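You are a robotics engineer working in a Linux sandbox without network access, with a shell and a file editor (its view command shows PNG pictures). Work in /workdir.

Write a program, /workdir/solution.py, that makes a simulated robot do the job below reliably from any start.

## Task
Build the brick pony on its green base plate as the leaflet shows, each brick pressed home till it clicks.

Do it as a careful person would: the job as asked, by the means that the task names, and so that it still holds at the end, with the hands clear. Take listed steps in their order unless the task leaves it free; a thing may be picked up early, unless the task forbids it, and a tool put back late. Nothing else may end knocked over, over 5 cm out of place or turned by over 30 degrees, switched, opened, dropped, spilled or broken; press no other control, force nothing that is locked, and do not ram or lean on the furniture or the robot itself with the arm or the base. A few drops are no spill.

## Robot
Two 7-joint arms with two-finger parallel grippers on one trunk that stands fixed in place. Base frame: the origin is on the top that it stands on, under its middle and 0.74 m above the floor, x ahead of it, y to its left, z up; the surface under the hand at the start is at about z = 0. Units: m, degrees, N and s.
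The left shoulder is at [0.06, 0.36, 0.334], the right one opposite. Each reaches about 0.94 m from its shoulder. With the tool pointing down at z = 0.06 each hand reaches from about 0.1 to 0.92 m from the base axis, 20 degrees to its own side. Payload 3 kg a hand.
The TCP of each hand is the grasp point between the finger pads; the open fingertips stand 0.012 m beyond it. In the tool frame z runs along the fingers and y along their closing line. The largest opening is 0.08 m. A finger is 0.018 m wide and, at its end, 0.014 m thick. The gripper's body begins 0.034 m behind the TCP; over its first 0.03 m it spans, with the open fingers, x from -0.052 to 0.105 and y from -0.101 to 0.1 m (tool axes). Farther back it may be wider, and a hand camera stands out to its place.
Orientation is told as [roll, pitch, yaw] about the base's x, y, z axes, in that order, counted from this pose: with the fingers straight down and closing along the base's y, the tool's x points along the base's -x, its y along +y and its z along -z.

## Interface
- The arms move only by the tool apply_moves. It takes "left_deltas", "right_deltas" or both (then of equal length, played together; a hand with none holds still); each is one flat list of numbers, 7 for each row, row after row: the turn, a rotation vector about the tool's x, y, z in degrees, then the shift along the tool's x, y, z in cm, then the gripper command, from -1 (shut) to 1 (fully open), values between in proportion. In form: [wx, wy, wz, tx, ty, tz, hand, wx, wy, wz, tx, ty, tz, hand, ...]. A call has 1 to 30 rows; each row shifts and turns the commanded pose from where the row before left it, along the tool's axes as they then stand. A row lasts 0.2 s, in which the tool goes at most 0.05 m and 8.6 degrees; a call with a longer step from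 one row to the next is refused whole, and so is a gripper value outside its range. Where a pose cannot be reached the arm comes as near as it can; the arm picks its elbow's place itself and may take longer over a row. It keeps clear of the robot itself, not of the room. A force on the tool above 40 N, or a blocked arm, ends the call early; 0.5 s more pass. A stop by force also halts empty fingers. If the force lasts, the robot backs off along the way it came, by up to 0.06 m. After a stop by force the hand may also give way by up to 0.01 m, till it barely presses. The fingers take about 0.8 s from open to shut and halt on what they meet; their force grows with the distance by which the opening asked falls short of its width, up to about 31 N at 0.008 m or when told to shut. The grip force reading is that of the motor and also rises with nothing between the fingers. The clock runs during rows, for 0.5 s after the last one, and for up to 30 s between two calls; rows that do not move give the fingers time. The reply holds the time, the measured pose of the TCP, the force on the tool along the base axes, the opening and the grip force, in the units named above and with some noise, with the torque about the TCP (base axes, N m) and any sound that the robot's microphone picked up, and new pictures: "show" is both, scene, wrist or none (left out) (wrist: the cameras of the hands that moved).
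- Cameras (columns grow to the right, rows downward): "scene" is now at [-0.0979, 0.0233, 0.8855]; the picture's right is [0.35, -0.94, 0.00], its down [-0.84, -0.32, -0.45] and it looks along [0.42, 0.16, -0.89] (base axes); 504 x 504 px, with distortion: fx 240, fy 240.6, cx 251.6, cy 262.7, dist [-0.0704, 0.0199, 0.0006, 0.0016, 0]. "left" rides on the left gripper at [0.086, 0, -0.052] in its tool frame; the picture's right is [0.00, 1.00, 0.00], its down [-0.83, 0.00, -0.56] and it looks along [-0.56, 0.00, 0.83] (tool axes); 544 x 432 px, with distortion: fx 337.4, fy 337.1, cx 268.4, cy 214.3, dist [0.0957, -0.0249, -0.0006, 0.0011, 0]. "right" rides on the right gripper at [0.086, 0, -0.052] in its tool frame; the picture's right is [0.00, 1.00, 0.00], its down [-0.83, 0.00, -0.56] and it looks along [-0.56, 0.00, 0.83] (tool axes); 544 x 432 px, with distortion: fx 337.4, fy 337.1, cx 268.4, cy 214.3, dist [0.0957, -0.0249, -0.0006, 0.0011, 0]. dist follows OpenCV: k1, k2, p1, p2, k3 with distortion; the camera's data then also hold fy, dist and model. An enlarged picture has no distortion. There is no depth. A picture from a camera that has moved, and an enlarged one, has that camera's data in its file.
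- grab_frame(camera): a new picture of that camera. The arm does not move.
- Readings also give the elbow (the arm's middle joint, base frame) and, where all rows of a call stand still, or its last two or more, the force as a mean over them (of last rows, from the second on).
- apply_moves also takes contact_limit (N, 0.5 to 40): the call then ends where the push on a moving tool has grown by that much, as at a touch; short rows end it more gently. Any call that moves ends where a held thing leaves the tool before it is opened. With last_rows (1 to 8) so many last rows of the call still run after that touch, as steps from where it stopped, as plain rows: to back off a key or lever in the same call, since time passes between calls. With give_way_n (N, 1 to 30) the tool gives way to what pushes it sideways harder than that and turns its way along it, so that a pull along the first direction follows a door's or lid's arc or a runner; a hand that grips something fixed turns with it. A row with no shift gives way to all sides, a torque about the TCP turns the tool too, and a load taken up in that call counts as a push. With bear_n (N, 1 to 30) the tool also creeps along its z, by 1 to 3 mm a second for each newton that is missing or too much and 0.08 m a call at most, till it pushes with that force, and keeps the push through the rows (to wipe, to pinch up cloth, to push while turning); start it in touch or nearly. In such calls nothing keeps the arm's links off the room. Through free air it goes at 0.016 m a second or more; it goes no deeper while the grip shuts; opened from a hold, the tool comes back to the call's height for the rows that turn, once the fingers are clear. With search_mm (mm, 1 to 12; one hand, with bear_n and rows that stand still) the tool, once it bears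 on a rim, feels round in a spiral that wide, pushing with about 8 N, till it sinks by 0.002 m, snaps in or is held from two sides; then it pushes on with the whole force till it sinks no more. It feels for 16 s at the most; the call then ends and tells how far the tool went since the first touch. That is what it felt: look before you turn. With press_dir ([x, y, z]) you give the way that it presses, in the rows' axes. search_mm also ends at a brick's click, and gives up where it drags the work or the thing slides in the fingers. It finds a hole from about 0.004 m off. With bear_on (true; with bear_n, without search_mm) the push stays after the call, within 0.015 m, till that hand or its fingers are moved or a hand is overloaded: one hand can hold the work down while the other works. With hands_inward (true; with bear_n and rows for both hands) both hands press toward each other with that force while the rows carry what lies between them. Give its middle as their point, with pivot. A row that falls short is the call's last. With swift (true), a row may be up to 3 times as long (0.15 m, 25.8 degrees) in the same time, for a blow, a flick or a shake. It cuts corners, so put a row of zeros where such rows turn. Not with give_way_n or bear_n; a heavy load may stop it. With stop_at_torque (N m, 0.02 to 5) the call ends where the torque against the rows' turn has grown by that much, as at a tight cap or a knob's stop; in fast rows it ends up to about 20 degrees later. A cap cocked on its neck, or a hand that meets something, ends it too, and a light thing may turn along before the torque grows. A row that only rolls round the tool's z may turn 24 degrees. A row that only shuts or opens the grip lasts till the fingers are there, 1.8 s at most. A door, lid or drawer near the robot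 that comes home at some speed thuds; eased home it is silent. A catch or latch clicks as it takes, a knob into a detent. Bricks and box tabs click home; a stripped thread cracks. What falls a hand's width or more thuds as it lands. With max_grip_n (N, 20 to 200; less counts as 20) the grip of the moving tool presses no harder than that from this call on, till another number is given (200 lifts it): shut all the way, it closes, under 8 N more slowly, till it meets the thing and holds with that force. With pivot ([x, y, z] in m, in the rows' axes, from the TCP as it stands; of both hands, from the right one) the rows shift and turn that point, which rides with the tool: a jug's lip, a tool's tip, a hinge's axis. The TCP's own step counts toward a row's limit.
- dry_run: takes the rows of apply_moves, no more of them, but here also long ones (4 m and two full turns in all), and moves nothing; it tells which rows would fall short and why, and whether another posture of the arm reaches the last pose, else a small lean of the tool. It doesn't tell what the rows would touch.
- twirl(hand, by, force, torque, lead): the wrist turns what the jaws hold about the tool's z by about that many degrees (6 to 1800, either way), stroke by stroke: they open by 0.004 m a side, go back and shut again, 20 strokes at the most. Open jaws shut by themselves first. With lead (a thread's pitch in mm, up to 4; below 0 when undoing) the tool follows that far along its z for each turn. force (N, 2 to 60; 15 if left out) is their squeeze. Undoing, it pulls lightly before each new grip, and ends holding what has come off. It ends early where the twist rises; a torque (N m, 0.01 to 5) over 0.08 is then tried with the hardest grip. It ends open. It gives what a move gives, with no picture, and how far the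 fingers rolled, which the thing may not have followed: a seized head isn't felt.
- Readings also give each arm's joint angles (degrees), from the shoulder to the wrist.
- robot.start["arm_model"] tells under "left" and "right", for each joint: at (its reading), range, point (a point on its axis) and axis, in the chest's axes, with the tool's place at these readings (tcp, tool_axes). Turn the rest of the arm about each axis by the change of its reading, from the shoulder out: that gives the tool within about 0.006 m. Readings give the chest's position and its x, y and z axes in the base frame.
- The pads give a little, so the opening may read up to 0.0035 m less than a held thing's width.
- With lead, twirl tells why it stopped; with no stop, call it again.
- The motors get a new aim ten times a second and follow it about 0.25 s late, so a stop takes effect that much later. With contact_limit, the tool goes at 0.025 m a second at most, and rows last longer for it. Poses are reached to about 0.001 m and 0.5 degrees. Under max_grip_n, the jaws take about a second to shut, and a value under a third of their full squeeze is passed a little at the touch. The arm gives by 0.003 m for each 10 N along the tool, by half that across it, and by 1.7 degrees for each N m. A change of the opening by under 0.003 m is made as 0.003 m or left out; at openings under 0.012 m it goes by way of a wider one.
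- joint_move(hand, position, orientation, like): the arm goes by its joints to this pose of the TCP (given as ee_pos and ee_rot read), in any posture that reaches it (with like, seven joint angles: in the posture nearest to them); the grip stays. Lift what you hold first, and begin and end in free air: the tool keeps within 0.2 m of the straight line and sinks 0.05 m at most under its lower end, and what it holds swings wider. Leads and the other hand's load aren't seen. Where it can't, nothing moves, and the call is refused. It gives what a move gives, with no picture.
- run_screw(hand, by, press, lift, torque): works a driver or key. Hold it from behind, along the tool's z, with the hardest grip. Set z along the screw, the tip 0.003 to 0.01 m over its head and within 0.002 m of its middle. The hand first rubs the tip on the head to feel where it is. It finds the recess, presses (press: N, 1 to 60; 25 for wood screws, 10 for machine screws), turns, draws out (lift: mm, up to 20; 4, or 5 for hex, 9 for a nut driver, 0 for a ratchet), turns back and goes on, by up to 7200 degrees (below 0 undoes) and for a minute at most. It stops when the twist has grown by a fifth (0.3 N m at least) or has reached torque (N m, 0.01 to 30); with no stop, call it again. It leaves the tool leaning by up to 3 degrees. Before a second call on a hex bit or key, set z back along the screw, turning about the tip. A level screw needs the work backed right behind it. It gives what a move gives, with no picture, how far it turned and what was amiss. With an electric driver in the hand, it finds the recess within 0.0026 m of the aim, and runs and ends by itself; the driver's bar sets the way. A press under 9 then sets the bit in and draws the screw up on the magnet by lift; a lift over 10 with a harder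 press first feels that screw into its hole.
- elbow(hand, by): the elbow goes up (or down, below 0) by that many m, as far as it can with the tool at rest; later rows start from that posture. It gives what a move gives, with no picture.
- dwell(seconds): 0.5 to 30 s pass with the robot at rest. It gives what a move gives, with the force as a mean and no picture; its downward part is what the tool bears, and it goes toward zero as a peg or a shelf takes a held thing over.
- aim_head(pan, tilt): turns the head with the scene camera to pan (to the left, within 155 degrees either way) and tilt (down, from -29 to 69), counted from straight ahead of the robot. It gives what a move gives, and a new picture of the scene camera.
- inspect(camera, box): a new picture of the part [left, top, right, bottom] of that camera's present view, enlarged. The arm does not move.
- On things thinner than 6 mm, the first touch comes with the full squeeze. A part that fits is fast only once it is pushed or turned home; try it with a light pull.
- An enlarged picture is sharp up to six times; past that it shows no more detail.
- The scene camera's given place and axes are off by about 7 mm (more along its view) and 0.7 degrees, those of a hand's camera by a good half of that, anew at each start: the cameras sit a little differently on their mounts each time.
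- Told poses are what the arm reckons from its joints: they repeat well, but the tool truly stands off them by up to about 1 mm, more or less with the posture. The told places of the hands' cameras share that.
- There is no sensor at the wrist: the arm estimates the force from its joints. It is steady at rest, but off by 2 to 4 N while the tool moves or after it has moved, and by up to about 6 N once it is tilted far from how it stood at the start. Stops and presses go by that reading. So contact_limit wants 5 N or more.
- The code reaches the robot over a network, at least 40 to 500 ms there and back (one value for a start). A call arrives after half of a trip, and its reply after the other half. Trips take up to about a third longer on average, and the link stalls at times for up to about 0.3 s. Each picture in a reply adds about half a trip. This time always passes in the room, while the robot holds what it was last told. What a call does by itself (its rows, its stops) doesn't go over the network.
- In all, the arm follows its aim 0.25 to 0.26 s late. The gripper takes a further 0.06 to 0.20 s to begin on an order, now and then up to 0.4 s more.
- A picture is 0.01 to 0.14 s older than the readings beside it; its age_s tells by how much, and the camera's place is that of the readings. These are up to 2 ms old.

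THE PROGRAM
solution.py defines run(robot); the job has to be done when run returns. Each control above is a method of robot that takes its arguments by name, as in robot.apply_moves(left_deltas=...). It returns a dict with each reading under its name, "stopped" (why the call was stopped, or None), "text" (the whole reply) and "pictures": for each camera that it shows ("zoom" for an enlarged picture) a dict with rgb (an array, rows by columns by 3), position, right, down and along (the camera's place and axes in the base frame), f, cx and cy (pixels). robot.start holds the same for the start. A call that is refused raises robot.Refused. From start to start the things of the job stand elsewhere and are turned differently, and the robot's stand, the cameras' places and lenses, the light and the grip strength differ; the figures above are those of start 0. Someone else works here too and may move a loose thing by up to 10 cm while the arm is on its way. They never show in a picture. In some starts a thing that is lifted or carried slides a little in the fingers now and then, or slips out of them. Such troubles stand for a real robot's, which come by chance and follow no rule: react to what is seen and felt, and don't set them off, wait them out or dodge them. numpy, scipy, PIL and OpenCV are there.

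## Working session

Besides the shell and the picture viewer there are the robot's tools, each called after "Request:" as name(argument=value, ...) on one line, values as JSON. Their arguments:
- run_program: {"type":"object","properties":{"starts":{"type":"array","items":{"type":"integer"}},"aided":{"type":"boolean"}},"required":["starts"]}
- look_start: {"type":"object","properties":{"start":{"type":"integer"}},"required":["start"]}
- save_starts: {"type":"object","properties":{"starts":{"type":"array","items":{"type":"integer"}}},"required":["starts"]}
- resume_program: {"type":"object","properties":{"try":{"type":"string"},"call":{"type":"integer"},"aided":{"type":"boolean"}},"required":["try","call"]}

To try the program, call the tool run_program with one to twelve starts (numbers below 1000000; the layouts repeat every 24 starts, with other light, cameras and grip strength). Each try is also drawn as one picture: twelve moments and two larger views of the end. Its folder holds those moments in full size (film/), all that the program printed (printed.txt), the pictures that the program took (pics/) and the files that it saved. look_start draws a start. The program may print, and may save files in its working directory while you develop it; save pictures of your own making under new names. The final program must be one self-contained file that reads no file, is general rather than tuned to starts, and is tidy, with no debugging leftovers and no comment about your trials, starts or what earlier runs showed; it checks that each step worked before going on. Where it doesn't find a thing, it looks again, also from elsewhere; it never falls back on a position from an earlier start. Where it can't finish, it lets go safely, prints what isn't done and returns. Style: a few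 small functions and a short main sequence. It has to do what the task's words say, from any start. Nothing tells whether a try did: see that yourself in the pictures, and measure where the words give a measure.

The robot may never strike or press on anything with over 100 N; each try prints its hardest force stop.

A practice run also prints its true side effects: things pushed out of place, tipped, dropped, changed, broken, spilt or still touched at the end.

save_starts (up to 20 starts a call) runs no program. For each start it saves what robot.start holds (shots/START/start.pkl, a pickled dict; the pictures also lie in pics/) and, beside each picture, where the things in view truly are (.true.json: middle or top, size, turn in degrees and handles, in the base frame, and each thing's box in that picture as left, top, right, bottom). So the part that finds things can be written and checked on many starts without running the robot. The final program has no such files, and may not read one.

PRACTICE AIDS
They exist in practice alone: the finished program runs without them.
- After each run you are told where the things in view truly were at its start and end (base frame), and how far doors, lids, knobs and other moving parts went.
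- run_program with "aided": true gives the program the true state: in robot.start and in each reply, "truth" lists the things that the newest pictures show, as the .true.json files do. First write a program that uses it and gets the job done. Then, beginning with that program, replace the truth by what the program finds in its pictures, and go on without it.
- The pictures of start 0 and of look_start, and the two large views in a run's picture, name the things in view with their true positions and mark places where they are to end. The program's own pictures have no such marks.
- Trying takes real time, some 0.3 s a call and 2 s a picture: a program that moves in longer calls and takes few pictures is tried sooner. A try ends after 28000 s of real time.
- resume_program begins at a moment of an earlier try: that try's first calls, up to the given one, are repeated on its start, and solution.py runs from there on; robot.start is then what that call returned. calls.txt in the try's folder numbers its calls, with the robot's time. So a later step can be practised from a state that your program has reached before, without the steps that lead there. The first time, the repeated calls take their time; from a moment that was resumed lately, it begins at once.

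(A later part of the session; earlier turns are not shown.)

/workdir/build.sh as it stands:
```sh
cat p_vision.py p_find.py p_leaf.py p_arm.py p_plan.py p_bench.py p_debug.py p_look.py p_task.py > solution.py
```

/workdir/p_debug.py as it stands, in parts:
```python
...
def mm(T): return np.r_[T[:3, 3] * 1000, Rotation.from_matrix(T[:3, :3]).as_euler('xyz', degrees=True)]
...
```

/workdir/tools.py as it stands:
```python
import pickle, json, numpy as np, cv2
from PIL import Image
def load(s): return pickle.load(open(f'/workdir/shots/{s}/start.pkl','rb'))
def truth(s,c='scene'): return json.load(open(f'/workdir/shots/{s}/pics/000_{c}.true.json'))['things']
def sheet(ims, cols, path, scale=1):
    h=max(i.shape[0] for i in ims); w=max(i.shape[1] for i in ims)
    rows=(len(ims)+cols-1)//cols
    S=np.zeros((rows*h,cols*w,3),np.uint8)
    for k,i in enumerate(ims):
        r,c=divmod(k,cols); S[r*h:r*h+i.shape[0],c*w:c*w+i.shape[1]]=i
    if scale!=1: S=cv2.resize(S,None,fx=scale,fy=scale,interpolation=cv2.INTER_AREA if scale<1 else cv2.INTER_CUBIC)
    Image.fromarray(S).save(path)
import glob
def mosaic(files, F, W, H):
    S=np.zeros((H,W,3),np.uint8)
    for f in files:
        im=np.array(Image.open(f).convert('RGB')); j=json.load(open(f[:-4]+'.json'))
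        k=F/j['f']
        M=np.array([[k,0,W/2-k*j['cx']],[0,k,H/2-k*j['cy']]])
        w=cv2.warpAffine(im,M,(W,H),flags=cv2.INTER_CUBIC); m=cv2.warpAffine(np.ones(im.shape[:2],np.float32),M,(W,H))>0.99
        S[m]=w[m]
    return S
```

```bash
cd /workdir && cat p_task.py
```

```text
# ---------------------------------------------------------------- taking and setting down

# Hold is the pose of the hand from the piece; held is the pose of the piece in the hand, once the jaws have squared it.
Take = namedtuple("Take", "cost arm piece pose hold held joints opening")
# How far a hand may lean, and how far it then grips towards a piece's end.
GRIPS = [(0, 0), (15, 0), (28, 0), (38, 0), (-28, 0), (-28, -0.5), *itertools.product((46, 51, 56), (0, 0.5, 1))]


def grip_height(shape):
    return 0.018 if SHAPES[shape].height == BRICK else 0.0126


def lowest(lean):
    """How far a leaning hand reaches below its grasp point."""
    return -apply(pose(pitch=lean), [(-0.009, 0, -0.012), (0.009, 0, -0.012), (0.053, 0, 0.045), (-0.11, 0, 0.054)])[:, 2].min()


def holds(step):
    """The poses of the hand, from the piece, in which its fingers find room where the piece goes."""
    yaws = {"peg": (90, 270), "round": range(0, 360, 30)}.get(step.shape, (0, 180))
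    return np.array([pose((step.hold, 0, grip_height(step.shape)), yaw) for yaw in yaws])


def width(shape, hold):
    return np.ptp(apply(inv(hold), MODELS[shape].points)[:, 1])


def penalty(bench, arm, hand):
    """The cost of a pose of the hand that has led to trouble before, or that has the wrist behind the robot's post."""
    behind = 30 * max(0, -backed(hand, 0.2)[0, 3]) + 10 * (backed(hand, 0.2)[0, 3] < 0 > arm.sign * hand[1, 3])
    return behind + 10 * sum(other is arm and abs(hand - tried).max() < 0.03 for other, tried in bench.failed)


def direct_takes(bench, step, piece, things):
    """The ways to take a piece so that the same grip can press it into its place."""
    takes, opening = [], width(step.shape, holds(step)[0]) + 0.012
    for arm in bench.arms if piece.rest == 0 else ():
        puts = bench.plate @ step.slot @ holds(step)
        put, put_joints = bench.reach(arm, puts, back=(0.035, 0))
        ways = [(T, i) for T in alike(piece) for i in np.flatnonzero(put > 0)]
        if ways:
            hands = np.array([T @ holds(step)[i] for T, i in ways])
            for (T, i), hand, slack, joints in zip(ways, hands, *bench.reach(arm, hands, things, opening)):
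                if slack > 0.003 and not penalty(bench, arm, hand):
                    cost = norm(joints - put_joints[i]) + 0.5 * norm(joints - arm.joints) + 2 * arm.parked
                    cost += penalty(bench, arm, puts[i]) - 400 * min(slack, put[i], 0.01)
                    takes.append(Take(cost, arm, piece, T, holds(step)[i], inv(holds(step)[i]), joints, opening))
    return takes


def release(piece):
    """The pose of the hand in which to let go of a held piece over the origin: one that has tumbled is tipped towards upright."""
    rest = RESTS[piece.shape][piece.rest].pose
    up = (rest @ inv(piece.pose))[2]
    now, turn = np.degrees(np.arctan2(-up[0], up[2])), 78 if abs(rest[2, 2]) < 0.5 else 90
    leans = [now] + [lean for lean in (now + turn, now - turn) if -35 < lean < 64]
    lean = max(leans, key=lambda lean: (pose(pitch=lean) @ piece.pose)[2, 2].round(1))
    points = apply(pose(pitch=lean) @ piece.pose, MODELS[piece.shape].points)
    return pose(np.r_[-points.mean(0)[:2], max(lowest(lean), -points[:, 2].min())], 0, lean)


def loose_holds(piece):
    """The ways to grip a piece at all (leaning, askew or by its end), each as cost, hold and held."""
    shape, (rest, model, _) = SHAPES[piece.shape], RESTS[piece.shape][piece.rest]
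    top, slope = model.points[:, 2].max(), shape.form == "slope" and piece.rest == 0
    for (lean, end), yaw in itertools.product(GRIPS, range(0, 360, 15)):
        period = 180 if slope or (shape.form == "round" and piece.rest > 1) else 90
        askew = 0 if shape.form == "round" and piece.rest < 2 else (yaw + period / 2) % period - period / 2
        height = max(lowest(lean) + 0.0006, top - 0.012 if piece.rest else grip_height(piece.shape))
        if abs(askew) <= 30 and (height < 0.016 or top > 0.012):
            along = end * (0.015 if np.ptp(apply(pose(yaw=askew - yaw), model.points)[:, 0]) > 0.028 else 0.004)
            hold, square = (inv(rest) @ pose((-0.004 * slope, 0, height), turn) @ pose((along, 0, 0), 0, lean) for turn in (yaw, yaw - askew))
            left = release(replace(piece, pose=inv(square))) @ inv(square)
            if room(placed(hold[None], HAND), [solid(piece.shape, np.eye(4))])[0] > 0.001:
                fall = apply(left, MODELS[piece.shape].points)[:, 2].min()
                yield abs(lean) / 15 + abs(askew) / 10 + abs(end) + 200 * fall - 9 * left[2, 2], hold, inv(square)


def loose_takes(bench, piece, things):
    takes, ways = [], defaultdict(list)
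    for cost, hold, held in loose_holds(piece):
        ways[round(width(piece.shape, hold) + 0.014, 2)].append((cost, hold, held))
    for (opening, some), arm in itertools.product(ways.items(), bench.arms):
        hands = np.array([piece.pose @ hold for _, hold, _ in some])
        for (cost, hold, held), hand, slack, joints in zip(some, hands, *bench.reach(arm, hands, things, opening)):
            if slack > 0 and opening <= 0.08:
                cost += penalty(bench, arm, hand) - 400 * min(slack, 0.01)
                takes.append(Take(cost, arm, piece, piece.pose, hold, held, joints, opening))
    return takes


def best(takes):
    return min(takes, key=lambda take: take.cost)


def colour_of(view, shape, T):
    """The colour of a piece, among those that its shape comes in. Glare can make any of them look white."""
    seen = colour_map(view)[outline(view, shape, T) & ~blind_parts(view)]
    shares = {colour: np.mean(seen == colour) / (4 if colour == "white" else 1) for colour in KINDS if shape in KINDS[colour]}
    log("colours", {k: round(float(v), 2) for k, v in shares.items()})
    return max(shares, key=shares.get)


def pick(bench, take):
    _, arm, piece, T, hold, held, joints, opening = take
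    log("pick", piece.colour, piece.shape, piece.rest, arm.side, mm(T @ hold), "hold", mm(hold))
    bench.failed.append((arm, T @ hold))
    arm.opening = opening
    bench.travel(arm, backed(T @ hold), joints)
    view, (rest, model, yaws) = arm.look(), RESTS[piece.shape][piece.rest]
    T, shown = track(view, model, [T @ inv(rest)], 0.012, range(-9, 10, 3) if len(yaws) > 1 else (0,))
    log("piece", T is not None and mm(rest @ inv(take.pose) @ T), "%.2f" % shown)
    if shown < 0.58:
        bench.loose.remove(piece)
        raise Trouble(f"the {piece.colour} piece is not where it was")
    colour, piece.pose, piece.colour = piece.colour, T @ rest, colour_of(view, piece.shape, T @ rest)
    hand = piece.pose @ hold
    if colour != piece.colour or not arm.can_follow([hand]):
        raise Trouble(f"the {piece.colour} piece has to be taken another way")
    arm.move(backed(hand, 0.03), hand)
    arm.grip(0)
    log("grip", arm.gap, mm(inv(hand) @ arm.pose), arm.force)
    bench.loose.remove(piece)
    if not 0.012 < arm.gap < opening - 0.005:
        raise Trouble(f"the fingers missed the {colour} piece")
    arm.load = replace(piece, pose=pose((inv(arm.pose) @ hand)[:3, 3] * [1, 0, 1]) @ held)
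    bench.failed.pop()
    arm.move(backed(arm.pose), stride=0.02)


def free_spots(bench, things):
    """Places on the table, the roomiest first."""
    spots = np.array([(x, y, 0.01) for x in np.arange(0.18, 0.47, 0.02) for y in np.arange(-0.34, 0.35, 0.02)])
    free = room(np.c_[spots, np.zeros(len(spots))][:, None], things + bench.upright + FIXTURES)
    order = np.argsort(0.1 * norm(spots - [0.33, 0, 0], axis=1) - np.minimum(free, 0.07))
    return spots[order[free[order] > 0.035]] * [1, 1, 0]


def parking_for(bench, arm, piece, things):
    """Where the hand can put down a held piece, if possible so that it can go straight to its place from there."""
    step = next(step for step in STEPS[len(bench.done):] + STEPS if (step.colour, step.shape) == (piece.colour, piece.shape))
    spots = free_spots(bench, things)
    for some, margin in ((spots[:120:2], 0.006), (spots, 0.002)):
        hands = np.array([pose(spot, arm.bearing(spot) + turn) for spot in some for turn in (0, 35, -35, 70, -70)]) @ release(piece)
        slack, joints = bench.reach(arm, hands, things, width(piece.shape, inv(piece.pose)) + 0.016)
        good = [i for i in np.flatnonzero(slack > margin) if not penalty(bench, arm, hands[i])
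                and room(corners(piece.shape, hands[i] @ piece.pose)[None], things)[0] > 0.012 + margin]
        if good:
            i = next((i for i in good[:60] if direct_takes(bench, step, replace(piece, pose=hands[i] @ piece.pose), things)), good[0])
            return hands[i], joints[i]
    raise Trouble("there is no room to set a piece down")


def set_down(bench, arm, avoid=()):
    piece = arm.load
    hand, joints = parking_for(bench, arm, piece, bench.things(steps=STEPS) + list(avoid))
    log("set down", mm(hand), "piece", mm(hand @ piece.pose))
    bench.failed.append((arm, hand))
    bench.travel(arm, backed(hand), joints)
    arm.send(arm.rows([hand]) + [STILL], contact_limit=12)
    short = norm((arm.pose - hand)[:3, 3])
    if short > 0.025:
        raise Trouble("the piece did not come down on the table")
    bench.failed.pop()
    arm.load = None
    arm.grip(arm.gap + 0.012)
    arm.move(backed(arm.pose), stride=0.02)
    if piece.rest or short > 0.004:
        return find_strays(bench, hand[:3, 3])
    bench.loose.append(replace(piece, pose=level(hand @ piece.pose)))


def relay(bench, pieces, avoid=()):
    """Bring one of these pieces to a free spot from where it can be taken properly, or first a neighbour in the way."""
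    near = sorted(bench.loose, key=lambda other: norm((other.pose - pieces[0].pose)[:3, 3]))
    for group in (pieces, near[1:2], near[2:3]):
        takes = [take for piece in group for take in loose_takes(bench, piece, bench.things(piece))]
        if takes:
            take = best(takes)
            pick(bench, take)
            return set_down(bench, take.arm, avoid)
    raise Trouble(f"the {pieces[0].colour} piece is out of reach")


# ---------------------------------------------------------------- making room

def workable(bench, plate):
    """For each arm and each step still to do, whether that arm can press the piece home with the plate there."""
    puts = [plate @ step.slot @ holds(step) for step in STEPS[len(bench.done):]]
    firsts = np.cumsum([0] + [len(each) for each in puts[:-1]])
    return np.array([np.maximum.reduceat(bench.reach(arm, np.concatenate(puts), back=(0.035, 0))[0], firsts) > 0.005
                     for arm in bench.arms])


def pushes(bench, shift, things):
    """The ways in which a hand can press on the bare plate and slide it by that much, as (cost, arm, pose, posture)."""
    ways = list(itertools.product((0, 15, 28, 38, 46), range(0, 360, 20), (0, -0.03, 0.03)))
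    hands = np.array([bench.plate @ pose((x, 0, FLAT + STUD_H + lowest(lean) + 0.002), yaw, lean) for lean, yaw, x in ways])
    for arm in bench.arms:
        slack, joints = bench.reach(arm, hands, things)
        for part in (0.2, 0.4, 0.6, 0.8, 1):
            good = slack > 0.003
            if good.any():
                there, posture = bench.reach(arm, pose(part * shift) @ hands[good], things)
                slack[good] = np.where(abs(posture - joints[good])[:, 6] < 2, np.minimum(slack[good], there), -1)
        for (lean, _, x), hand, posture, gap in zip(ways, hands, joints, slack):
            if gap > 0.003:
                yield lean / 15 + 30 * abs(x) + penalty(bench, arm, hand) - 200 * min(gap, 0.015), arm, hand, posture


def slide_plate(bench, arm, hand, joints, shift):
    log("slide", arm.side, mm(hand), shift)
    bench.failed.append((arm, hand))
    arm.opening = 0.04
    bench.travel(arm, backed(hand), joints)
    arm.move(hand)
    down = {"bear_n": 10, "press_dir": (-hand[2, :3] * TO_TOOL).tolist()}
    arm.send([STILL] * 5, **down)
    start, bench.plate_known = arm.pose, False
    log("bearing", mm(start), arm.force)
    arm.send(arm.rows([pose(shift) @ start], 0.01), **down)
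    log("slid", mm(arm.pose), arm.force)
    bench.plate = pose((arm.pose - start)[:3, 3] * [1, 1, 0]) @ bench.plate
    arm.shift(np.array([0, 0, 0.02]))
    find_plate(bench, hand[:3, 3], bench.arms)


def place_plate(bench):
    """If the plate lies where some piece cannot be pressed home, clear a lane and slide it out. True once it lies well."""
    if workable(bench, bench.plate).any(0).all():
        return True
    lanes = []
    for x, y in itertools.product(np.arange(0.2, 0.43, 0.03), np.arange(-0.24, 0.25, 0.03)):
        shift = np.r_[x, y, 0] - bench.plate[:3, 3]
        path = np.array([pose(part * shift) @ bench.plate for part in np.linspace(0, 1, 16)])
        gaps = room(placed(path, corners("base", np.eye(4))), FIXTURES + bench.upright)
        if gaps.min() > min(0.01, gaps[0] - 0.002):
            lane = [solid("base", T) for T in path[1:]]
            blocking = [piece for piece in bench.loose if room(corners(piece.shape, piece.pose)[None], lane)[0] < 0.012]
            lanes.append((len(blocking) + 10 * norm(shift), shift, lane, blocking))
    for _, shift, lane, blocking in sorted(lanes, key=lambda each: each[0]):
        if workable(bench, pose(shift) @ bench.plate).all():
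            ways = list(pushes(bench, shift, [solid(piece.shape, piece.pose) for piece in bench.loose if piece not in blocking]))
            if ways and blocking:
                log("lane", shift, [(p.colour, p.shape) for p in blocking])
                return relay(bench, blocking, lane)
            if ways:
                return slide_plate(bench, *min(ways, key=lambda way: way[0])[1:], shift)
    raise Trouble("the plate cannot be brought within reach")


def clear_round_plate(bench):
    """Move a piece that the growing pony would shut in. True once there is none."""
    for piece in bench.loose:
        before = max((i for i, step in enumerate(STEPS) if (step.colour, step.shape) == (piece.colour, piece.shape)), default=0)
        if before and norm((piece.pose - bench.plate)[:3, 3]) < 0.2:
            later = bench.things(piece, STEPS[:before])
            if not direct_takes(bench, STEPS[before], piece, later) and not loose_takes(bench, piece, later):
                if loose_takes(bench, piece, bench.things(piece)):
                    return relay(bench, [piece])
    return True


# ---------------------------------------------------------------- building

IN_HAND = np.array([1, 1, 1, 0.005, 0.005, 0.03])
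SWUNG = np.array([1, 1, 1, 0.005, 0.1, 0.03])
ON_PONY = np.array([1, 1, 1e-4, 0.002, 0.002, 0.003])
# Where to aim, in turn, round the measured seat (hand axes).
AIMS = 0.0006 * np.array([(0, 0, 0), (0, 0, 0), (0, 1, 0), (0, -1, 0), (1, 0, 0), (-1, 0, 0), (0, 0, 0)])


def sight_held(arm, view):
    """Measure the held piece, which may have slid or swung in the fingers."""
    model, turns = MODELS[arm.load.shape], (0,) if arm.load.shape == "peg" else range(-4, 5, 2)
    slid, swung = ([arm.pose @ pose((0, 0, -0.002 * down), 0, swing) @ arm.load.pose
                    for swing in swings for down in (0, 1, -1, 2, 3, 4)] for swings in ((0,), (5, -5, 12, -12)))
    T, shown = track(view, model, slid, 0.003, turns, IN_HAND)
    if shown < 0.66:
        other, better = track(view, model, swung, 0.004, turns, SWUNG if abs(arm.load.pose[0, 0]) > 0.7 else SWUNG[[0, 1, 2, 4, 3, 5]])
        log("swung?", other is not None and mm(inv(arm.pose) @ other @ inv(arm.load.pose)), "%.2f %.2f" % (better, shown))
        T, shown = (other, better) if better > shown + 0.1 else (T, shown)
    log("held", T is not None and mm(inv(arm.pose) @ T @ inv(arm.load.pose)), "%.2f" % shown)
    if shown < 0.5:
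        raise Trouble("the piece has slid too far in the fingers")
    arm.load.pose = inv(arm.pose) @ T


def sight_seat(bench, arm, view, step, lifts=(0,)):
    """The pose that the held piece is to take, from the bricks round its place, and whether the pony hangs from it."""
    pony, held = bench.pony(), MODELS[arm.load.shape].solids @ inv(arm.pose @ arm.load.pose)
    plate, shown = track(view, pony, [raised(bench.plate, lift) for lift in lifts], 0.005, (-1, 0, 1), NEARLY_FLAT, held)
    if shown < 0.55:
        log("plate", plate is not None and mm(inv(bench.plate) @ plate), "%.2f" % shown)
        bench.plate_known = False
        raise Trouble("the pony is not where it was")
    points, tangents, solids = moved(pony, inv(step.slot))
    near = norm(points, axis=1) < 0.045
    seat, close = track(view, Model(points[near], tangents[near], solids), [plate @ step.slot], 0.003, (0,), ON_PONY, held)
    log("plate", mm(inv(bench.plate) @ plate), "%.2f" % shown, "near", seat is not None and mm(inv(plate @ step.slot) @ seat)[[0, 1, 5]], "%.2f" % close)
    seat, bench.plate = seat if close > 0.5 else plate @ step.slot, level(plate)
    hangs = len(lifts) > 1 and seat[2, 3] - step.slot[2, 3] > 0.0025
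    return bench.plate @ step.slot if hangs else seat, hangs


def line_up(arm, goal):
    """Bring the held piece as near to a pose as the arm's finest steps allow; gives what remains."""
    for tries_left in (3, 2, 1, 0):
        piece = arm.pose @ arm.load.pose
        miss, turn = (goal - piece)[:3, 3], yaw_of(inv(piece) @ goal) * (arm.load.shape != "peg")
        if not tries_left or abs(miss).max() < 0.0006 and abs(turn) < 0.35:
            log("  miss", 3 - tries_left, miss * 1000, "%.2f" % turn, mm(inv(goal) @ piece)[3:5], arm.force)
            return miss
        arm.shift(miss.round(3), round(2 * turn) / 2)


def press(bench, arm, seat, limit):
    """Set the held piece on its studs and push, with that force at most, till it clicks. Gives how high it then stands."""
    miss = line_up(arm, raised(seat, STUD_H + 0.002))
    push, at_rest = np.r_[(miss[:2] / 0.7).round(3), -0.004], arm.force[2]
    for _ in range(16):
        stopped = arm.shift(push)["stopped"]
        height = (inv(seat) @ arm.pose @ arm.load.pose)[2, 3]
        spare = min(limit + at_rest + 4 * (height < 0.0018), 35) - arm.force[2]
        log("  push", mm(inv(seat) @ arm.pose @ arm.load.pose), arm.force)
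        if stopped or spare < 0 or height < -0.003 or bench.unclicked() < 0 and height < 0.0015:
            break
        push = np.array([0, 0, -0.002 if spare > 8 else -0.001])
    return height


def aside(step, distance):
    """A shift of a step's piece, away from the piece before it."""
    towards = inv(step.slot) @ STEPS[STEPS.index(step) - 1].slot
    return pose(-distance * np.sign(towards[:3, 3].round(3)) * [1, 1, 0] * (abs(towards[2, 3]) < 0.001))


def seat_piece(bench, arm, step):
    """Try round the step's place, a little harder each time, till the held piece has clicked or sticks there."""
    view, clicks = arm.look(), bench.sounds["click"]
    sight_held(arm, view)
    seat, _ = sight_seat(bench, arm, view, step)
    way = [raised(seat @ aside(step, 0.002), height) for height in (0.028, STUD_H + 0.003)]
    for attempt in range(len(AIMS) + 1):
        arm.move(*np.array([raised(seat, STUD_H + 0.003)] if attempt else way) @ inv(arm.load.pose))
        seat, hangs = sight_seat(bench, arm, arm.look(), step, (0, 0.003, 0.006) if attempt else (0,))
        if hangs:
            return press(bench, arm, seat, 10 + 4 * step.studs)
        if attempt < len(AIMS):
            height = press(bench, arm, pose(arm.pose[:3, :3] @ AIMS[attempt]) @ seat, (4 + 3.4 * step.studs) * 1.04 ** attempt)
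            if height < 0.0015 and bench.sounds["click"] > clicks:
                return
            arm.shift(np.array([0, 0, max(0, arm.force[2] - 2) * 0.0003]))
            if abs(height - STUD_H) < 0.0012:
                sight = (arm.camera - arm.load.pose)[:3, 3]
                arm.load.pose = pose(sight * (STUD_H - height) / sight[2]) @ arm.load.pose
    raise Trouble("the piece did not click")


def mount(bench, arm, step):
    bench.travel(arm, raised(bench.plate @ step.slot @ aside(step, 0.002), 0.032) @ inv(arm.load.pose))
    seat_piece(bench, arm, step)
    bench.done.append(step)
    arm.load = None
    arm.shift(np.array([0, 0, max(0, arm.force[2] - 4) * 0.0003]))
    log("seen", bench.unclicked(), arm.force)
    arm.grip(arm.gap + 0.01)
    arm.move(raised(arm.pose, 0.04), stride=0.02)


def build(bench, step):
    """Fetch a step's piece and press it home, or bring it nearer if that needs another grip. True once it is on."""
    if step in bench.done:
        return True
    log("=== step", len(bench.done), step.colour, step.shape)
    pieces = [piece for piece in bench.loose if (piece.colour, piece.shape) == (step.colour, step.shape)]
    if not pieces:
        raise Trouble(f"no {step.colour} {step.shape} is to be seen")
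    note_leaflet(bench, scene_picture(bench), bench.leaflet)
    pieces = [piece for piece in pieces if piece.score > 0.4 * max(other.score for other in pieces)]
    takes = [take for piece in pieces for take in direct_takes(bench, step, piece, bench.things(piece))]
    if not takes:
        return relay(bench, pieces)
    take = best(takes)
    pick(bench, take)
    mount(bench, take.arm, step)
    return True


def recover(bench):
    """Back off, put down what is still held, and find what has gone missing."""
    arm = min(bench.arms, key=lambda arm: arm.parked)
    near = arm.pose[:3, 3]
    arm.send([STILL] * 3)
    if not arm.load:
        arm.grip(arm.gap + 0.012)
    arm.send(arm.rows([backed(arm.pose, 0.04 * (near[2] < 0.22))], 0.02) + [STILL])
    arm.look()  #DBG
    if arm.load and not bench.plate_known:
        find_plate(bench, near, [arm])
    if arm.load:
        set_down(bench, arm)
    if bench.plate is not None:
        find_strays(bench, near)
        find_plate(bench, near, bench.arms)


def persist(bench, job, *arguments):
    """Go on with a job till it is done, recovering from what goes wrong on the way."""
    trouble, troubles = None, 0
    for _ in range(20):
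        try:
            if trouble:
                recover(bench)
            if job(bench, *arguments):
                return
            trouble = None
        except Trouble as error:
            log("TROUBLE", error)
            trouble, troubles = error, troubles + 1
            if troubles == 5: raise  #DBG
            if troubles == 8:
                raise
    raise Trouble("the pieces could not be brought into a good position")


def run(robot):
    bench = Bench(robot)
    BENCH.append(bench)  #DBG
    try:
        persist(bench, survey)
        persist(bench, place_plate)
        persist(bench, clear_round_plate)
        for step in STEPS:
            persist(bench, build, step)
        for view in itertools.islice(close_looks(bench, bench.plate[:3, 3], 0.26), 2): note_plate(bench, view)  #DBG
    except Trouble as trouble:
        print("Not done:", trouble)
    for arm in bench.arms:
        with contextlib.suppress(Trouble):
            if arm.load:
                set_down(bench, arm)
            if not arm.parked:
                bench.park(arm)
    print("done", len(bench.done), bench.unclicked(), "." * 1200)  #DBG
```

```bash
cd /workdir && for s in 22 19 9; do echo "######## $s"; grep -E "=====|state|GAVE UP|TROUBLE|Traceback|Error|told.*(force|thud)" runs/022_start$s/printed.txt | cut -c1-150 | sed -n '8,200p' | awk '{$1=$1};1' | head -75; done
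```

```text
######## 22
[22 269] state ('white', '2x3') 1 [277.1 245.46 23.3 180. -0. -46.98]
[25 319] state ('white', '2x3') 2 [292.62 250.77 23.8 41.12 -90. 0. ]
[28 372] state ('white', '2x3') 0 [ 180.22 -222.23 0. 0. 0. 84.61]
[28 372] ===== ('yellow', 'tile')
[28 372] state ('yellow', 'tile') 0 [210.95 170.31 -0. 0. -0. -2.73]
[31 434] state ('yellow', 'tile') 2 [ 281.71 234.05 15.8 -137.92 -90. 0. ]
[34 485] state ('yellow', 'tile') 1 [ 198.8 240.87 6.4 -180. -0. -173.67]
[34 485] state ('yellow', 'tile') 1 [ 198.8 240.87 6.4 -180. -0. -173.67]
[37 529] state ('yellow', 'tile') 2 [208.59 240.24 15.8 7.33 -90. 0. ]
[38 549] TROUBLE the fingers missed the yellow piece
[42 577] state ('yellow', 'tile') 2 [208.04 241.37 15.8 6.86 -90. 0. ]
[43 594] TROUBLE the fingers missed the yellow piece
[49 649] state ('yellow', 'tile') 2 [ 196.53 238.31 15.8 -171.51 -90. 0. ]
[52 691] state ('yellow', 'tile') 1 [ 401.06 -299.35 6.4 180. -0. -132.68]
[55 734] state ('yellow', 'tile') 2 [ 256.68 239.48 15.8 -139.66 -90. 0. ]
[55 734] ===== ('white', 'peg')
[55 734] state ('white', 'peg') 0 [382.27 276.64 -0. 0. 0. 0.09]
[58 784] state ('white', 'peg') 2 [259.17 332.27 7.49 77.5 -90. 0. ]
[59 791] TROUBLE the white piece is not where it was
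[63 815] state ('white', 'peg') 2 [257.95 312.22 7.49 -93.12 -90. 0. ]
[64 846] TROUBLE the white piece is not where it was
[68 883] state ('white', 'peg') 2 [260.88 335.52 7.49 78.08 -90. 0. ]
[69 893] TROUBLE the white piece is not where it was
[69 893] GAVE UP the white piece is not where it was
[71 902] ===== ('pink', 'slope')
[72 940] told ['heard: thud']
[81 1005] state ('pink', 'slope') 5 [ 272.38 -201.77 15.47 180. 40.8 -63.46]
[85 1071] state ('pink', 'slope') 0 [133.53 173.37 0. -0. -0. -69.93]
[85 1071] ===== ('red', 'round')
[86 1094] told ['heard: thud']
[99 1199] state ('red', 'round') 4 [ 104.34 -173.44 15.52 -90. -30. -56.58]
[100 1226] TROUBLE the red piece is not where it was
[104 1255] state ('red', 'round') 4 [ 122.13 -172.46 15.52 -90. -30. 32.72]
[107 1325] state ('red', 'round') 0 [ 343.59 -278.55 -0. -0. 0. 12.78]
[107 1325] ===== ('white', '1x2')
[108 1366] told ['heard: thud']
[122 1489] state ('white', '1x2') 2 [ 133.96 -137.36 7.8 -103.43 -90. 0. ]
[125 1529] state ('white', '1x2') 0 [202.72 120.89 -0. -0. 0. 141.55]
[125 1529] ===== ('blue', '2x2')
[126 1573] told ['heard: thud']
[130 1593] state ('blue', '2x2') 2 [315.71 -67.16 15.8 48.18 -90. 0. ]
[134 1647] state ('blue', '2x2') 2 [ 306.43 -146.63 15.8 -152.59 -90. 0. ]
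[137 1710] state ('blue', '2x2') 0 [ 257.33 -159.5 -0. -0. 0. 65.46]
######## 19
[23 270] state ('orange', 'round') 4 [389.27 306.27 15.52 -90. -30. -25.95]
[26 334] state ('orange', 'round') 1 [ 300.26 -336.35 23.3 180. 0. -170.3 ]
[26 334] state ('orange', 'round') 1 [ 300.26 -336.35 23.3 180. 0. -170.3 ]
[30 388] state ('orange', 'round') 2 [ 310.31 -344.19 15.52 20.21 -90. 0. ]
[31 412] TROUBLE the orange piece is not where it was
[39 478] state ('orange', 'round') 3 [ 304.29 -356.64 15.52 -90. -60. 25.34]
[42 546] state ('orange', 'round') 0 [437.64 102.93 -0. 0. 0. 7.26]
[42 546] ===== ('white', '1x2')
[42 546] state ('white', '1x2') 0 [113.12 23.02 -0. 0. -0. 137.29]
[45 613] state ('white', '1x2') 3 [ 266.85 -332.93 15.8 90. -0. 60.92]
[46 634] TROUBLE the piece has slipped out of the fingers
[51 662] state ('white', '1x2') 2 [ 298.48 82.41 7.8 -130.56 -90. 0. ]
[54 708] state ('white', '1x2') 1 [ 297.17 -321.67 23.3 -180. 0. -62.37]
[54 708] state ('white', '1x2') 1 [ 297.17 -321.67 23.3 -180. 0. -62.37]
[57 776] state ('white', '1x2') 3 [405.64 332.61 15.8 90. -0. -27.05]
[60 841] state ('white', '1x2') 0 [ 298.63 -318.71 0. -0. 0. 29.61]
[60 841] ===== ('pink', 'plate')
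[61 891] told ['heard: thud']
[66 922] state ('pink', 'plate') 0 [265.53 127.51 -0. 0. 0. 17.36]
[66 922] ===== ('white', 'peg')
[67 943] told ['heard: thud']
[71 963] state ('white', 'peg') 2 [ 330.91 7.37 7.49 -145.5 -90. 0. ]
[72 993] TROUBLE the white piece is not where it was
[78 1033] state ('white', 'peg') 2 [352.92 12.3 7.49 12.88 -90. 0. ]
[79 1043] TROUBLE the white piece is not where it was
[84 1077] state ('white', 'peg') 2 [327.24 18.23 7.49 158.72 -90. 0. ]
[85 1107] TROUBLE the white piece is not where it was
[85 1107] GAVE UP the white piece is not where it was
[87 1118] ===== ('brown', '2x2')
[88 1147] told ['heard: thud']
[94 1190] state ('brown', '2x2') 2 [255.3 203.1 15.8 -78.15 -90. 0. ]
[95 1221] TROUBLE the brown piece is not where it was
[99 1253] state ('brown', '2x2') 2 [251. 224.97 15.8 102.39 -90. 0. ]
[100 1281] told ["stopped in row 5 (right hand): the force on the tool changed by as much as was asked; the commanded pose now lies on the row's line,
[102 1297] state ('brown', '2x2') 0 [343.12 184.92 -0. 0. -0. 83.73]
[102 1297] ===== ('white', '2x3')
[103 1336] told ['heard: thud']
[107 1359] state ('white', '2x3') 2 [351.47 60.98 23.8 152.66 -90. 0. ]
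[110 1414] state ('white', '2x3') 0 [279.5 252.45 -0. -0. 0. 138.58]
######## 9
[44 416] state ('pink', 'plate') 1 [ 319.26 260.19 10.5 180. 0. -130.88]
[52 501] state ('pink', 'plate') 2 [323.61 264.42 15.8 49.03 -90. 0. ]
[55 555] state ('pink', 'plate') 1 [ 405.51 39.71 10.5 180. -0. -133.04]
[58 617] state ('pink', 'plate') 1 [ 311.26 253.98 10.5 180. 0. -126.88]
[61 657] state ('pink', 'plate') 1 [ 306.24 244.51 10.5 180. 0. -130.64]
[67 718] state ('pink', 'plate') 2 [321.76 265.16 15.8 49.31 -90. 0. ]
[67 718] ===== ('white', '2x6')
[67 718] state ('white', '2x6') 0 [ 351.6 -477.56 -0. -0. 0. -1.06]
[76 851] state ('white', '2x6') 3 [-13.81 -30.37 15.8 90. -0. 177.61]
[79 920] state ('white', '2x6') 3 [-13.81 -30.37 15.8 90. -0. 177.61]
[82 974] state ('white', '2x6') 3 [-13.81 -30.37 15.8 90. -0. 177.61]
[85 1047] state ('white', '2x6') 3 [-13.81 -30.37 15.8 90. -0. 177.61]
[88 1123] state ('white', '2x6') 3 [-13.81 -30.37 15.8 90. -0. 177.61]
[88 1123] state ('white', '2x6') 3 [-13.81 -30.37 15.8 90. -0. 177.61]
[89 1167] told ["stopped in row 5 (right hand): the force on the tool changed by as much as was asked; the commanded pose now lies on the row's line,
[92 1198] state ('white', '2x6') 1 [427.95 72.88 23.3 180. -0. -98.64]
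[93 1228] state ('white', '2x6') 3 [-13.81 -30.37 15.8 90. -0. 177.61]
[94 1279] state ('white', '2x6') 3 [-13.81 -30.37 15.8 90. -0. 177.61]
[95 1290] told ['stopped in row 6 (left hand): the force on the tool passed its limit at 46 N (the readings are from after the stop); the commanded po
[95 1290] TROUBLE the left hand did not get to its place: stopped in row 6 (left hand): the force on the tool passed its limit at 46 N (the readings a
[97 1299] state ('white', '2x6') 3 [-13.81 -30.37 15.8 90. -0. 177.61]
[98 1322] state ('white', '2x6') 3 [-13.81 -30.37 15.8 90. -0. 177.61]
[98 1322] ===== ('brown', '2x2')
[98 1322] state ('brown', '2x2') 2 [ 333.95 327.4 15.8 -113.91 -90. 0. ]
[103 1369] state ('brown', '2x2') 2 [ 452.54 86.02 15.8 -123.89 -90. 0. ]
[104 1403] TROUBLE there is no room to set a piece down
[105 1407] TROUBLE there is no room to set a piece down
[106 1412] TROUBLE there is no room to set a piece down
[106 1412] GAVE UP there is no room to set a piece down
[108 1436] ===== ('white', 'slope')
[109 1457] told ['heard: thud']
[114 1495] state ('white', 'slope') 0 [442.6 97.63 0. -0. 0. -69.81]
[114 1495] ===== ('white', '2x2')
[115 1538] told ['heard: thud']
[121 1594] state ('white', '2x2') 2 [ 406.37 274.36 15.8 -158.03 -90. 0. ]
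[124 1644] state ('white', '2x2') 0 [ 477.78 -142.95 0. -0. -0. 24.25]
[124 1644] ===== ('yellow', 'tile')
[125 1669] told ['heard: thud']
[129 1694] state ('yellow', 'tile') 0 [142.57 101. -0. 0. -0. 26.41]
[129 1694] ===== ('white', 'peg')
[130 1744] told ['heard: thud']
[136 1792] state ('white', 'peg') 2 [261.42 121.91 7.49 17.5 -90. 0. ]
[137 1829] TROUBLE the left hand did not get to its place: stopped in row 29 (left hand): the arm was blocked (hand on something outside); the command
[141 1864] state ('white', 'peg') 2 [ 381.01 -324.39 7.49 -62.04 -90. 0. ]
[142 1871] TROUBLE the white piece is not where it was
[146 1898] state ('white', 'peg') 2 [ 370.98 -307.51 7.49 120.34 -90. 0. ]
[149 1962] state ('white', 'peg') 0 [ 380.8 -325.31 0. -0. -0. -1.69]
```

```bash
cd /workdir && cat show.py dbg.py | head -80; sed -n '/\[92 1198\]/,/\[97 1299\]/p' runs/022_start9/printed.txt | cut -c1-260 | grep -v posture | head -50; echo ......; sed -n '/\[136 1792\] state/,/\[138/p' runs/022_start9/printed.txt | cut -c1-330 | head -20
```

```text
import sys, pickle, numpy as np
from tools import sheet
d=sys.argv[1]; ims=[pickle.load(open(f'runs/{d}/k{int(k):03d}.pkl','rb'))['picture']['rgb'] for k in sys.argv[2:]]
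sheet(ims,min(3,len(ims)),'v/show.png')
from tools import *
import cv2, numpy as np
def draw(view, items, scale=2, crop=None):
    im=cv2.resize(view.rgb,None,fx=scale,fy=scale,interpolation=cv2.INTER_CUBIC)
    for it in items:
        at=it[0]; col=it[1] if len(it)>1 else (255,0,0)
        for p in (at+0.5)*scale-0.5:
            if np.abs(p).max()<1e4: cv2.circle(im,(int(p[0]*16),int(p[1]*16)),14,col,-1,cv2.LINE_AA,4)
        if len(it)>2 and len(at): cv2.putText(im,it[2],tuple(int(x) for x in (at.min(0))*scale),0,0.45,(255,255,0),1)
    if crop is not None: im=im[crop[1]*scale:crop[3]*scale,crop[0]*scale:crop[2]*scale]
    return im
def survey(s): return pickle.load(open(f'/workdir/runs/{"009" if s<12 else "010"}_start{s}/out.pkl','rb'))
def pic(r): return list(r['pictures'].values())[0]
import glob, solution as S
def load_k(run,k):
    d=pickle.load(open(f'/workdir/runs/{run}/k{k:03d}.pkl','rb'))
    if 'pose' in d:
        parts=[S.prism(np.array([0,sign*(d['gap']/2+y),z]),0.0105,half,height)@S.inv(d['pose']) for sign in (-1,1) for y,z,half,height in ((0.0075,-0.013,0.0075,0.022),(0.018,0.005,0.012,0.035))]
        d['view']=S.View(d['picture'],d['pose']@d['camera'] if 'camera' in d else S.camera_of(d['picture'])@d['mount_error'],parts)
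    d['pony']=S.joined([S.MODELS['base']]+[S.moved(S.MODELS[S.STEPS[i].shape],S.STEPS[i].slot) for i in d['done']])
    return d
def seen_ks(run):
    import re
    return [int(m) for m in re.findall(r'\[(\d+) \d+\] seen',open(f'/workdir/runs/{run}/printed.txt').read())]
[92 1198]   confirmed [('pink', 'slope', 5, 87)]
[92 1198] state ('white', '2x6') 1 [427.95  72.88  23.3  180.    -0.   -98.64]
[92 1198] pick white 2x6 1 right [424.94  66.01  15.42   0.   -28.    66.36] hold [   7.24    1.94    7.88 -180.     28.   -165.  ]
[93 1209] piece [ 0.22 -0.02 -0.    0.    0.    0.2 ] 0.82
[93 1209] colours {'white': 0.13}
[93 1213] grip 0.0317 [ 0.13 -0.3   0.24  0.12 -0.3  -0.14] [-1.98 -0.3  -0.34]
[93 1214] set down [227.53  24.74  55.29   0.    62.    32.17] piece [233.97  28.78  47.8   32.17 -90.     0.  ]
[93 1228] state ('white', '2x6') 3 [-13.81 -30.37  15.8   90.    -0.   177.61]
[93 1228] pick brown 2x2 0 left [260.65 107.96  18.    -0.     0.   119.91] hold [ 0.  0. 18.  0.  0. 90.]
[93 1255] short [-10.    34.98 -41.53  -0.63   3.86 -13.7 ] [-1.5  1.3 -1.3] [ 164.   20. -107.  167.   41.   30. -209.]
[94 1257] piece [ 1.39 -0.97 -0.   -0.   -0.   -0.23] 0.86
[94 1257] colours {'white': 0.0, 'blue': 0.0, 'brown': 0.87}
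[94 1262] grip 0.031 [-0.24  0.41 -0.4   0.1  -0.   -0.18] [ 0.08  1.65 -0.6 ]
[94 1263] set down [239.88  40.21  17.6    0.     0.   -60.64] piece [ 240.     40.      0.      0.      0.   -150.64]
[94 1279] state ('white', '2x6') 3 [-13.81 -30.37  15.8   90.    -0.   177.61]
[94 1279] pick brown 2x2 0 left [ 240.     40.     18.      0.      0.   -150.64] hold [ 0.  0. 18.  0.  0.  0.]
[95 1288] piece [-0.26  0.14 -0.    0.   -0.    0.41] 0.84
[95 1288] colours {'white': 0.0, 'blue': 0.0, 'brown': 0.94}
[95 1290] told ['stopped in row 6 (left hand): the force on the tool passed its limit at 46 N (the readings are from after the stop); the commanded pose is now the measured one']
[95 1290] TROUBLE the left hand did not get to its place: stopped in row 6 (left hand): the force on the tool passed its limit at 46 N (the readings are from after the stop); the commanded pose is now the measured one
[97 1299] plate seen [ 302.64 -112.36   -0.25    0.53    0.04    0.33] 0.8103748409445377 0.8103787220788209
......
[136 1792] state ('white', 'peg') 2 [261.42 121.91   7.49  17.5  -90.     0.  ]
[136 1792] pick white peg 2 left [250.31 118.41  15.42   0.   -28.    32.5 ] hold [ 7.94  0.   11.65 29.72 58.52 25.96]
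[136 1803] posture right [-35.  -45.  -32.4 145.3 -23.1  76.1  21.7] [-75.17 -37.33  -0.   146.52   0.    70.83  -0.17]
[136 1817] posture left [-18.6 -45.2 114.7 164.2  54.9  23.6  73.8] [149.2   26.81 -70.8  168.34  -3.84  12.82 114.42]
[137 1817] piece [-0.04 -0.16  0.   -0.    0.   -2.  ] 0.68
[137 1817] colours {'white': 0.18}
[137 1820] grip 0.0149 [ 0.04 -0.18 -0.39  0.05  0.2   0.09] [-0.58 -0.08 -0.29]
[137 1821] set down [386.84 344.18  14.61  -0.    50.    31.42] piece [382.51 341.54   1.84   0.   -12.    31.42]
[137 1821] fly left [419.53 364.15  46.75   0.    50.    31.42] trials 9 lack 0.0036 True h 0.11 [ 0.01  0.01 -0.01 -0.01  0.07 -0.03  0.07  0.02 -0.04]
[137 1829] told ['the left wrist leant on something, up to 25 N', 'stopped in row 29 (left hand): the arm was blocked (hand on something outside); the commanded pose is now the measured one']
[137 1829] TROUBLE the left hand did not get to its place: stopped in row 29 (left hand): the arm was blocked (hand on something outside); the commanded pose is now the measured one
[138 1832] set down [383.21 347.35  14.61   0.    50.    66.42] piece [381.18 342.7    1.84   0.   -12.    66.42]
```

```bash
cd /workdir && export OMP_NUM_THREADS=1 && sh build.sh && python show.py 022_start22 58 59 37 38 99 100 && cp v/show.png v/s1.png && python show.py 022_start19 71 72 94 95 30 31
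```

```text
(no output)
```

View /workdir/v/s1.png

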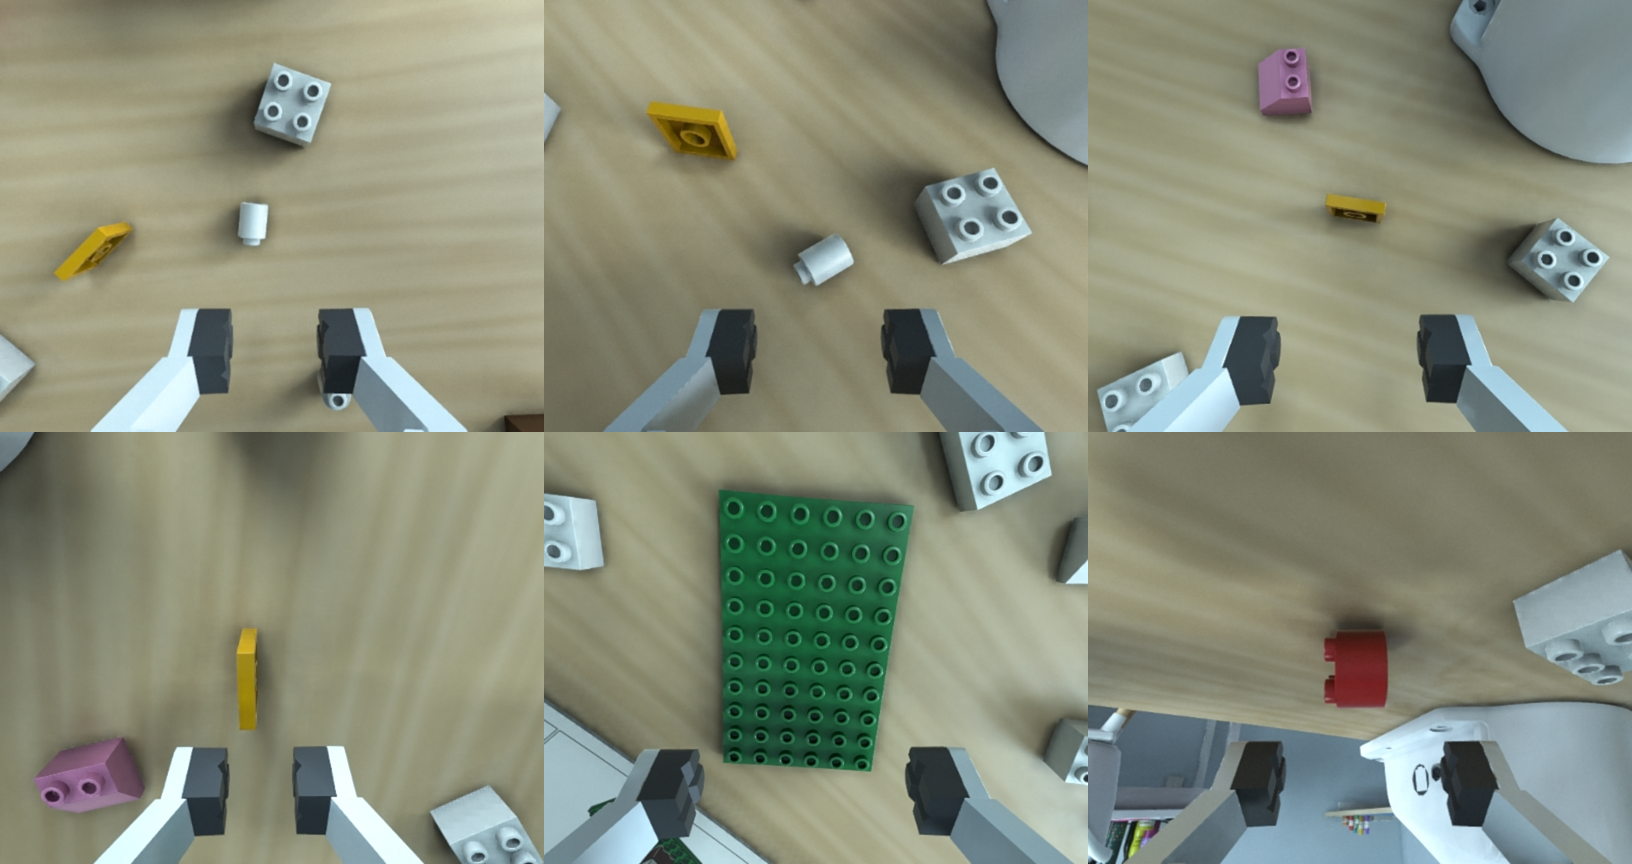

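View /workdir/v/show.png

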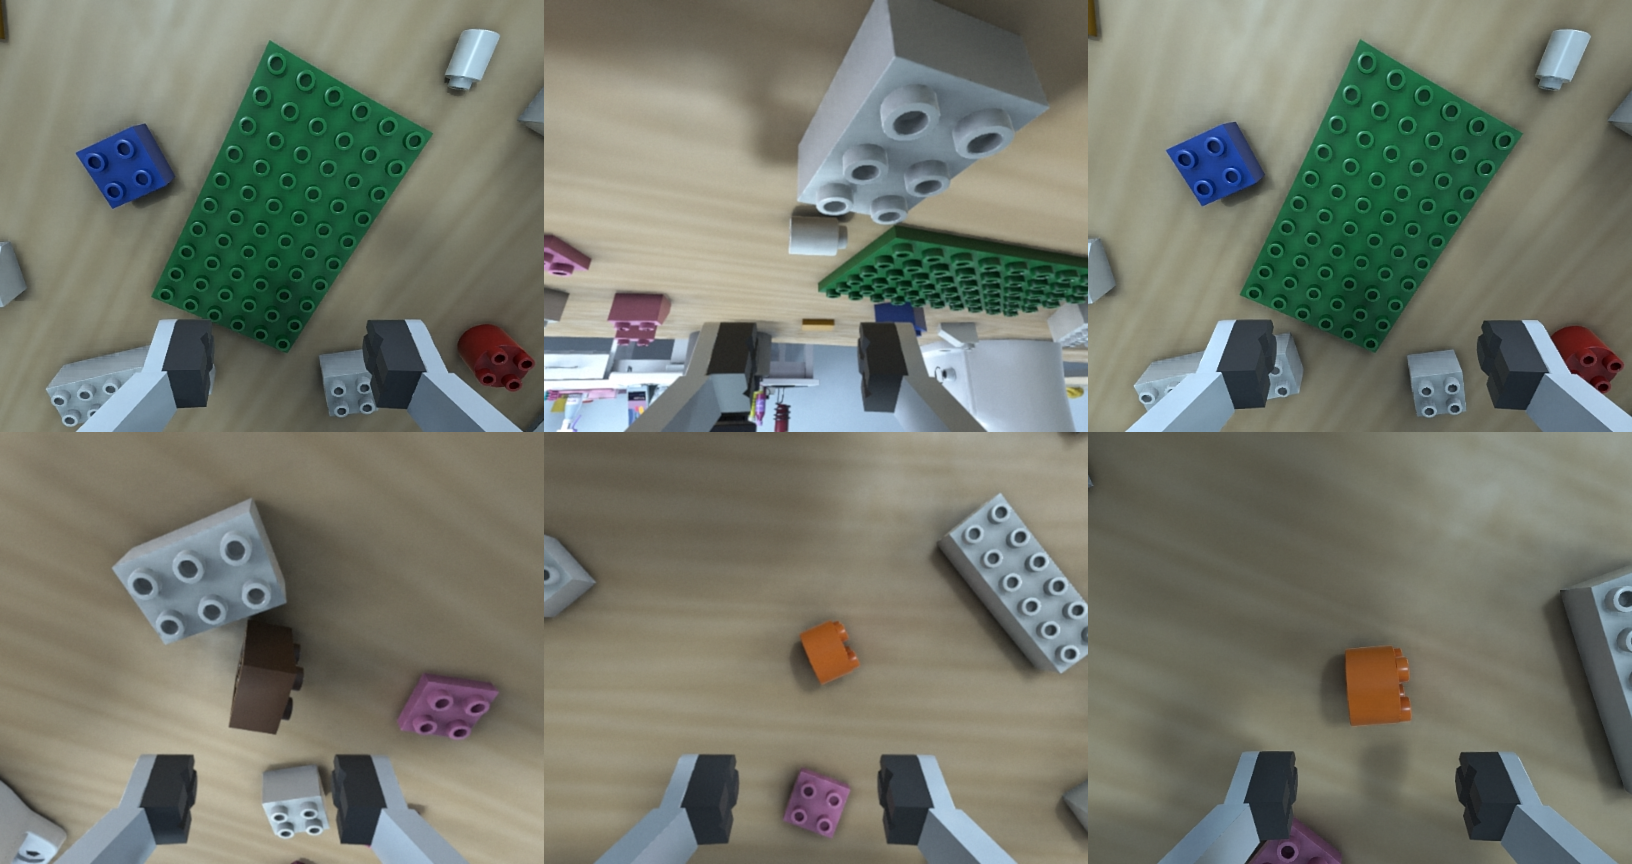

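```bash
cd /workdir && export OMP_NUM_THREADS=1 && python - <<'E'
import pickle, numpy as np, solution as S
np.set_printoptions(suppress=True,precision=1,linewidth=160)
for k in (95,96,137,138):
    d=pickle.load(open(f'runs/022_start9/k{k:03d}.pkl','rb'))
    print(k,d['side'],S.mm(d['pose']),'leaf',S.mm(d['leaflet']),'plate',S.mm(d['plate']))
E
ls runs/022_start9 | grep -v pkl; grep -n "" runs/022_start9/calls.txt | awk -F: '{print}' | grep -n -E " 18(1[0-9]|2[0-9]|3[0-2])\.[0-9]" | cut -c1-220 | head -20; grep -c leant runs/02[01]*/printed.txt runs/022*/printed.txt
```

```text
95 left [ 240.    40.4   68.1    0.     0.  -150.5] leaf [ 543. -167.    0.    0.    0.    0.] plate [ 302.4 -113.5    0.     0.     0.     0.3]
96 left [ 242.    39.7   88.8    1.6   -1.3 -150.9] leaf [ 543. -167.    0.    0.    0.    0.] plate [ 302.4 -113.5    0.     0.     0.     0.3]
137 left [228.3 104.7  61.1  -0.  -27.7  32.5] leaf [ 543. -167.    0.    0.    0.    0.] plate [ 302.7 -113.8    0.     0.     0.     0.3]
138 left [514.7 388.8  94.   -1.   48.8  30.4] leaf [ 543. -167.    0.    0.    0.    0.] plate [ 302.7 -113.8    0.     0.     0.     0.3]
calls.txt
film
film.png
pics
printed.txt
solution.py
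747:747:747 1810.0 s apply_moves
748:748:748 1816.7 s apply_moves
749:749:749 1816.8 s grab_frame
750:750:750 1817.1 s dry_run
751:751:751 1819.1 s apply_moves
752:752:752 1820.0 s apply_moves
753:753:753 1821.4 s apply_moves
754:754:754 1823.0 s dry_run
755:755:755 1829.4 s apply_moves
756:756:756 1830.6 s apply_moves
757:757:757 1832.0 s apply_moves
758:758:758 1832.0 s grab_frame
runs/020_start0/printed.txt:0
runs/020_start12/printed.txt:0
runs/020_start17/printed.txt:0
runs/020_start19/printed.txt:0
runs/020_start22/printed.txt:0
runs/020_start3/printed.txt:0
runs/021_start12/printed.txt:0
runs/022_start19/printed.txt:0
runs/022_start22/printed.txt:0
runs/022_start9/printed.txt:1
```

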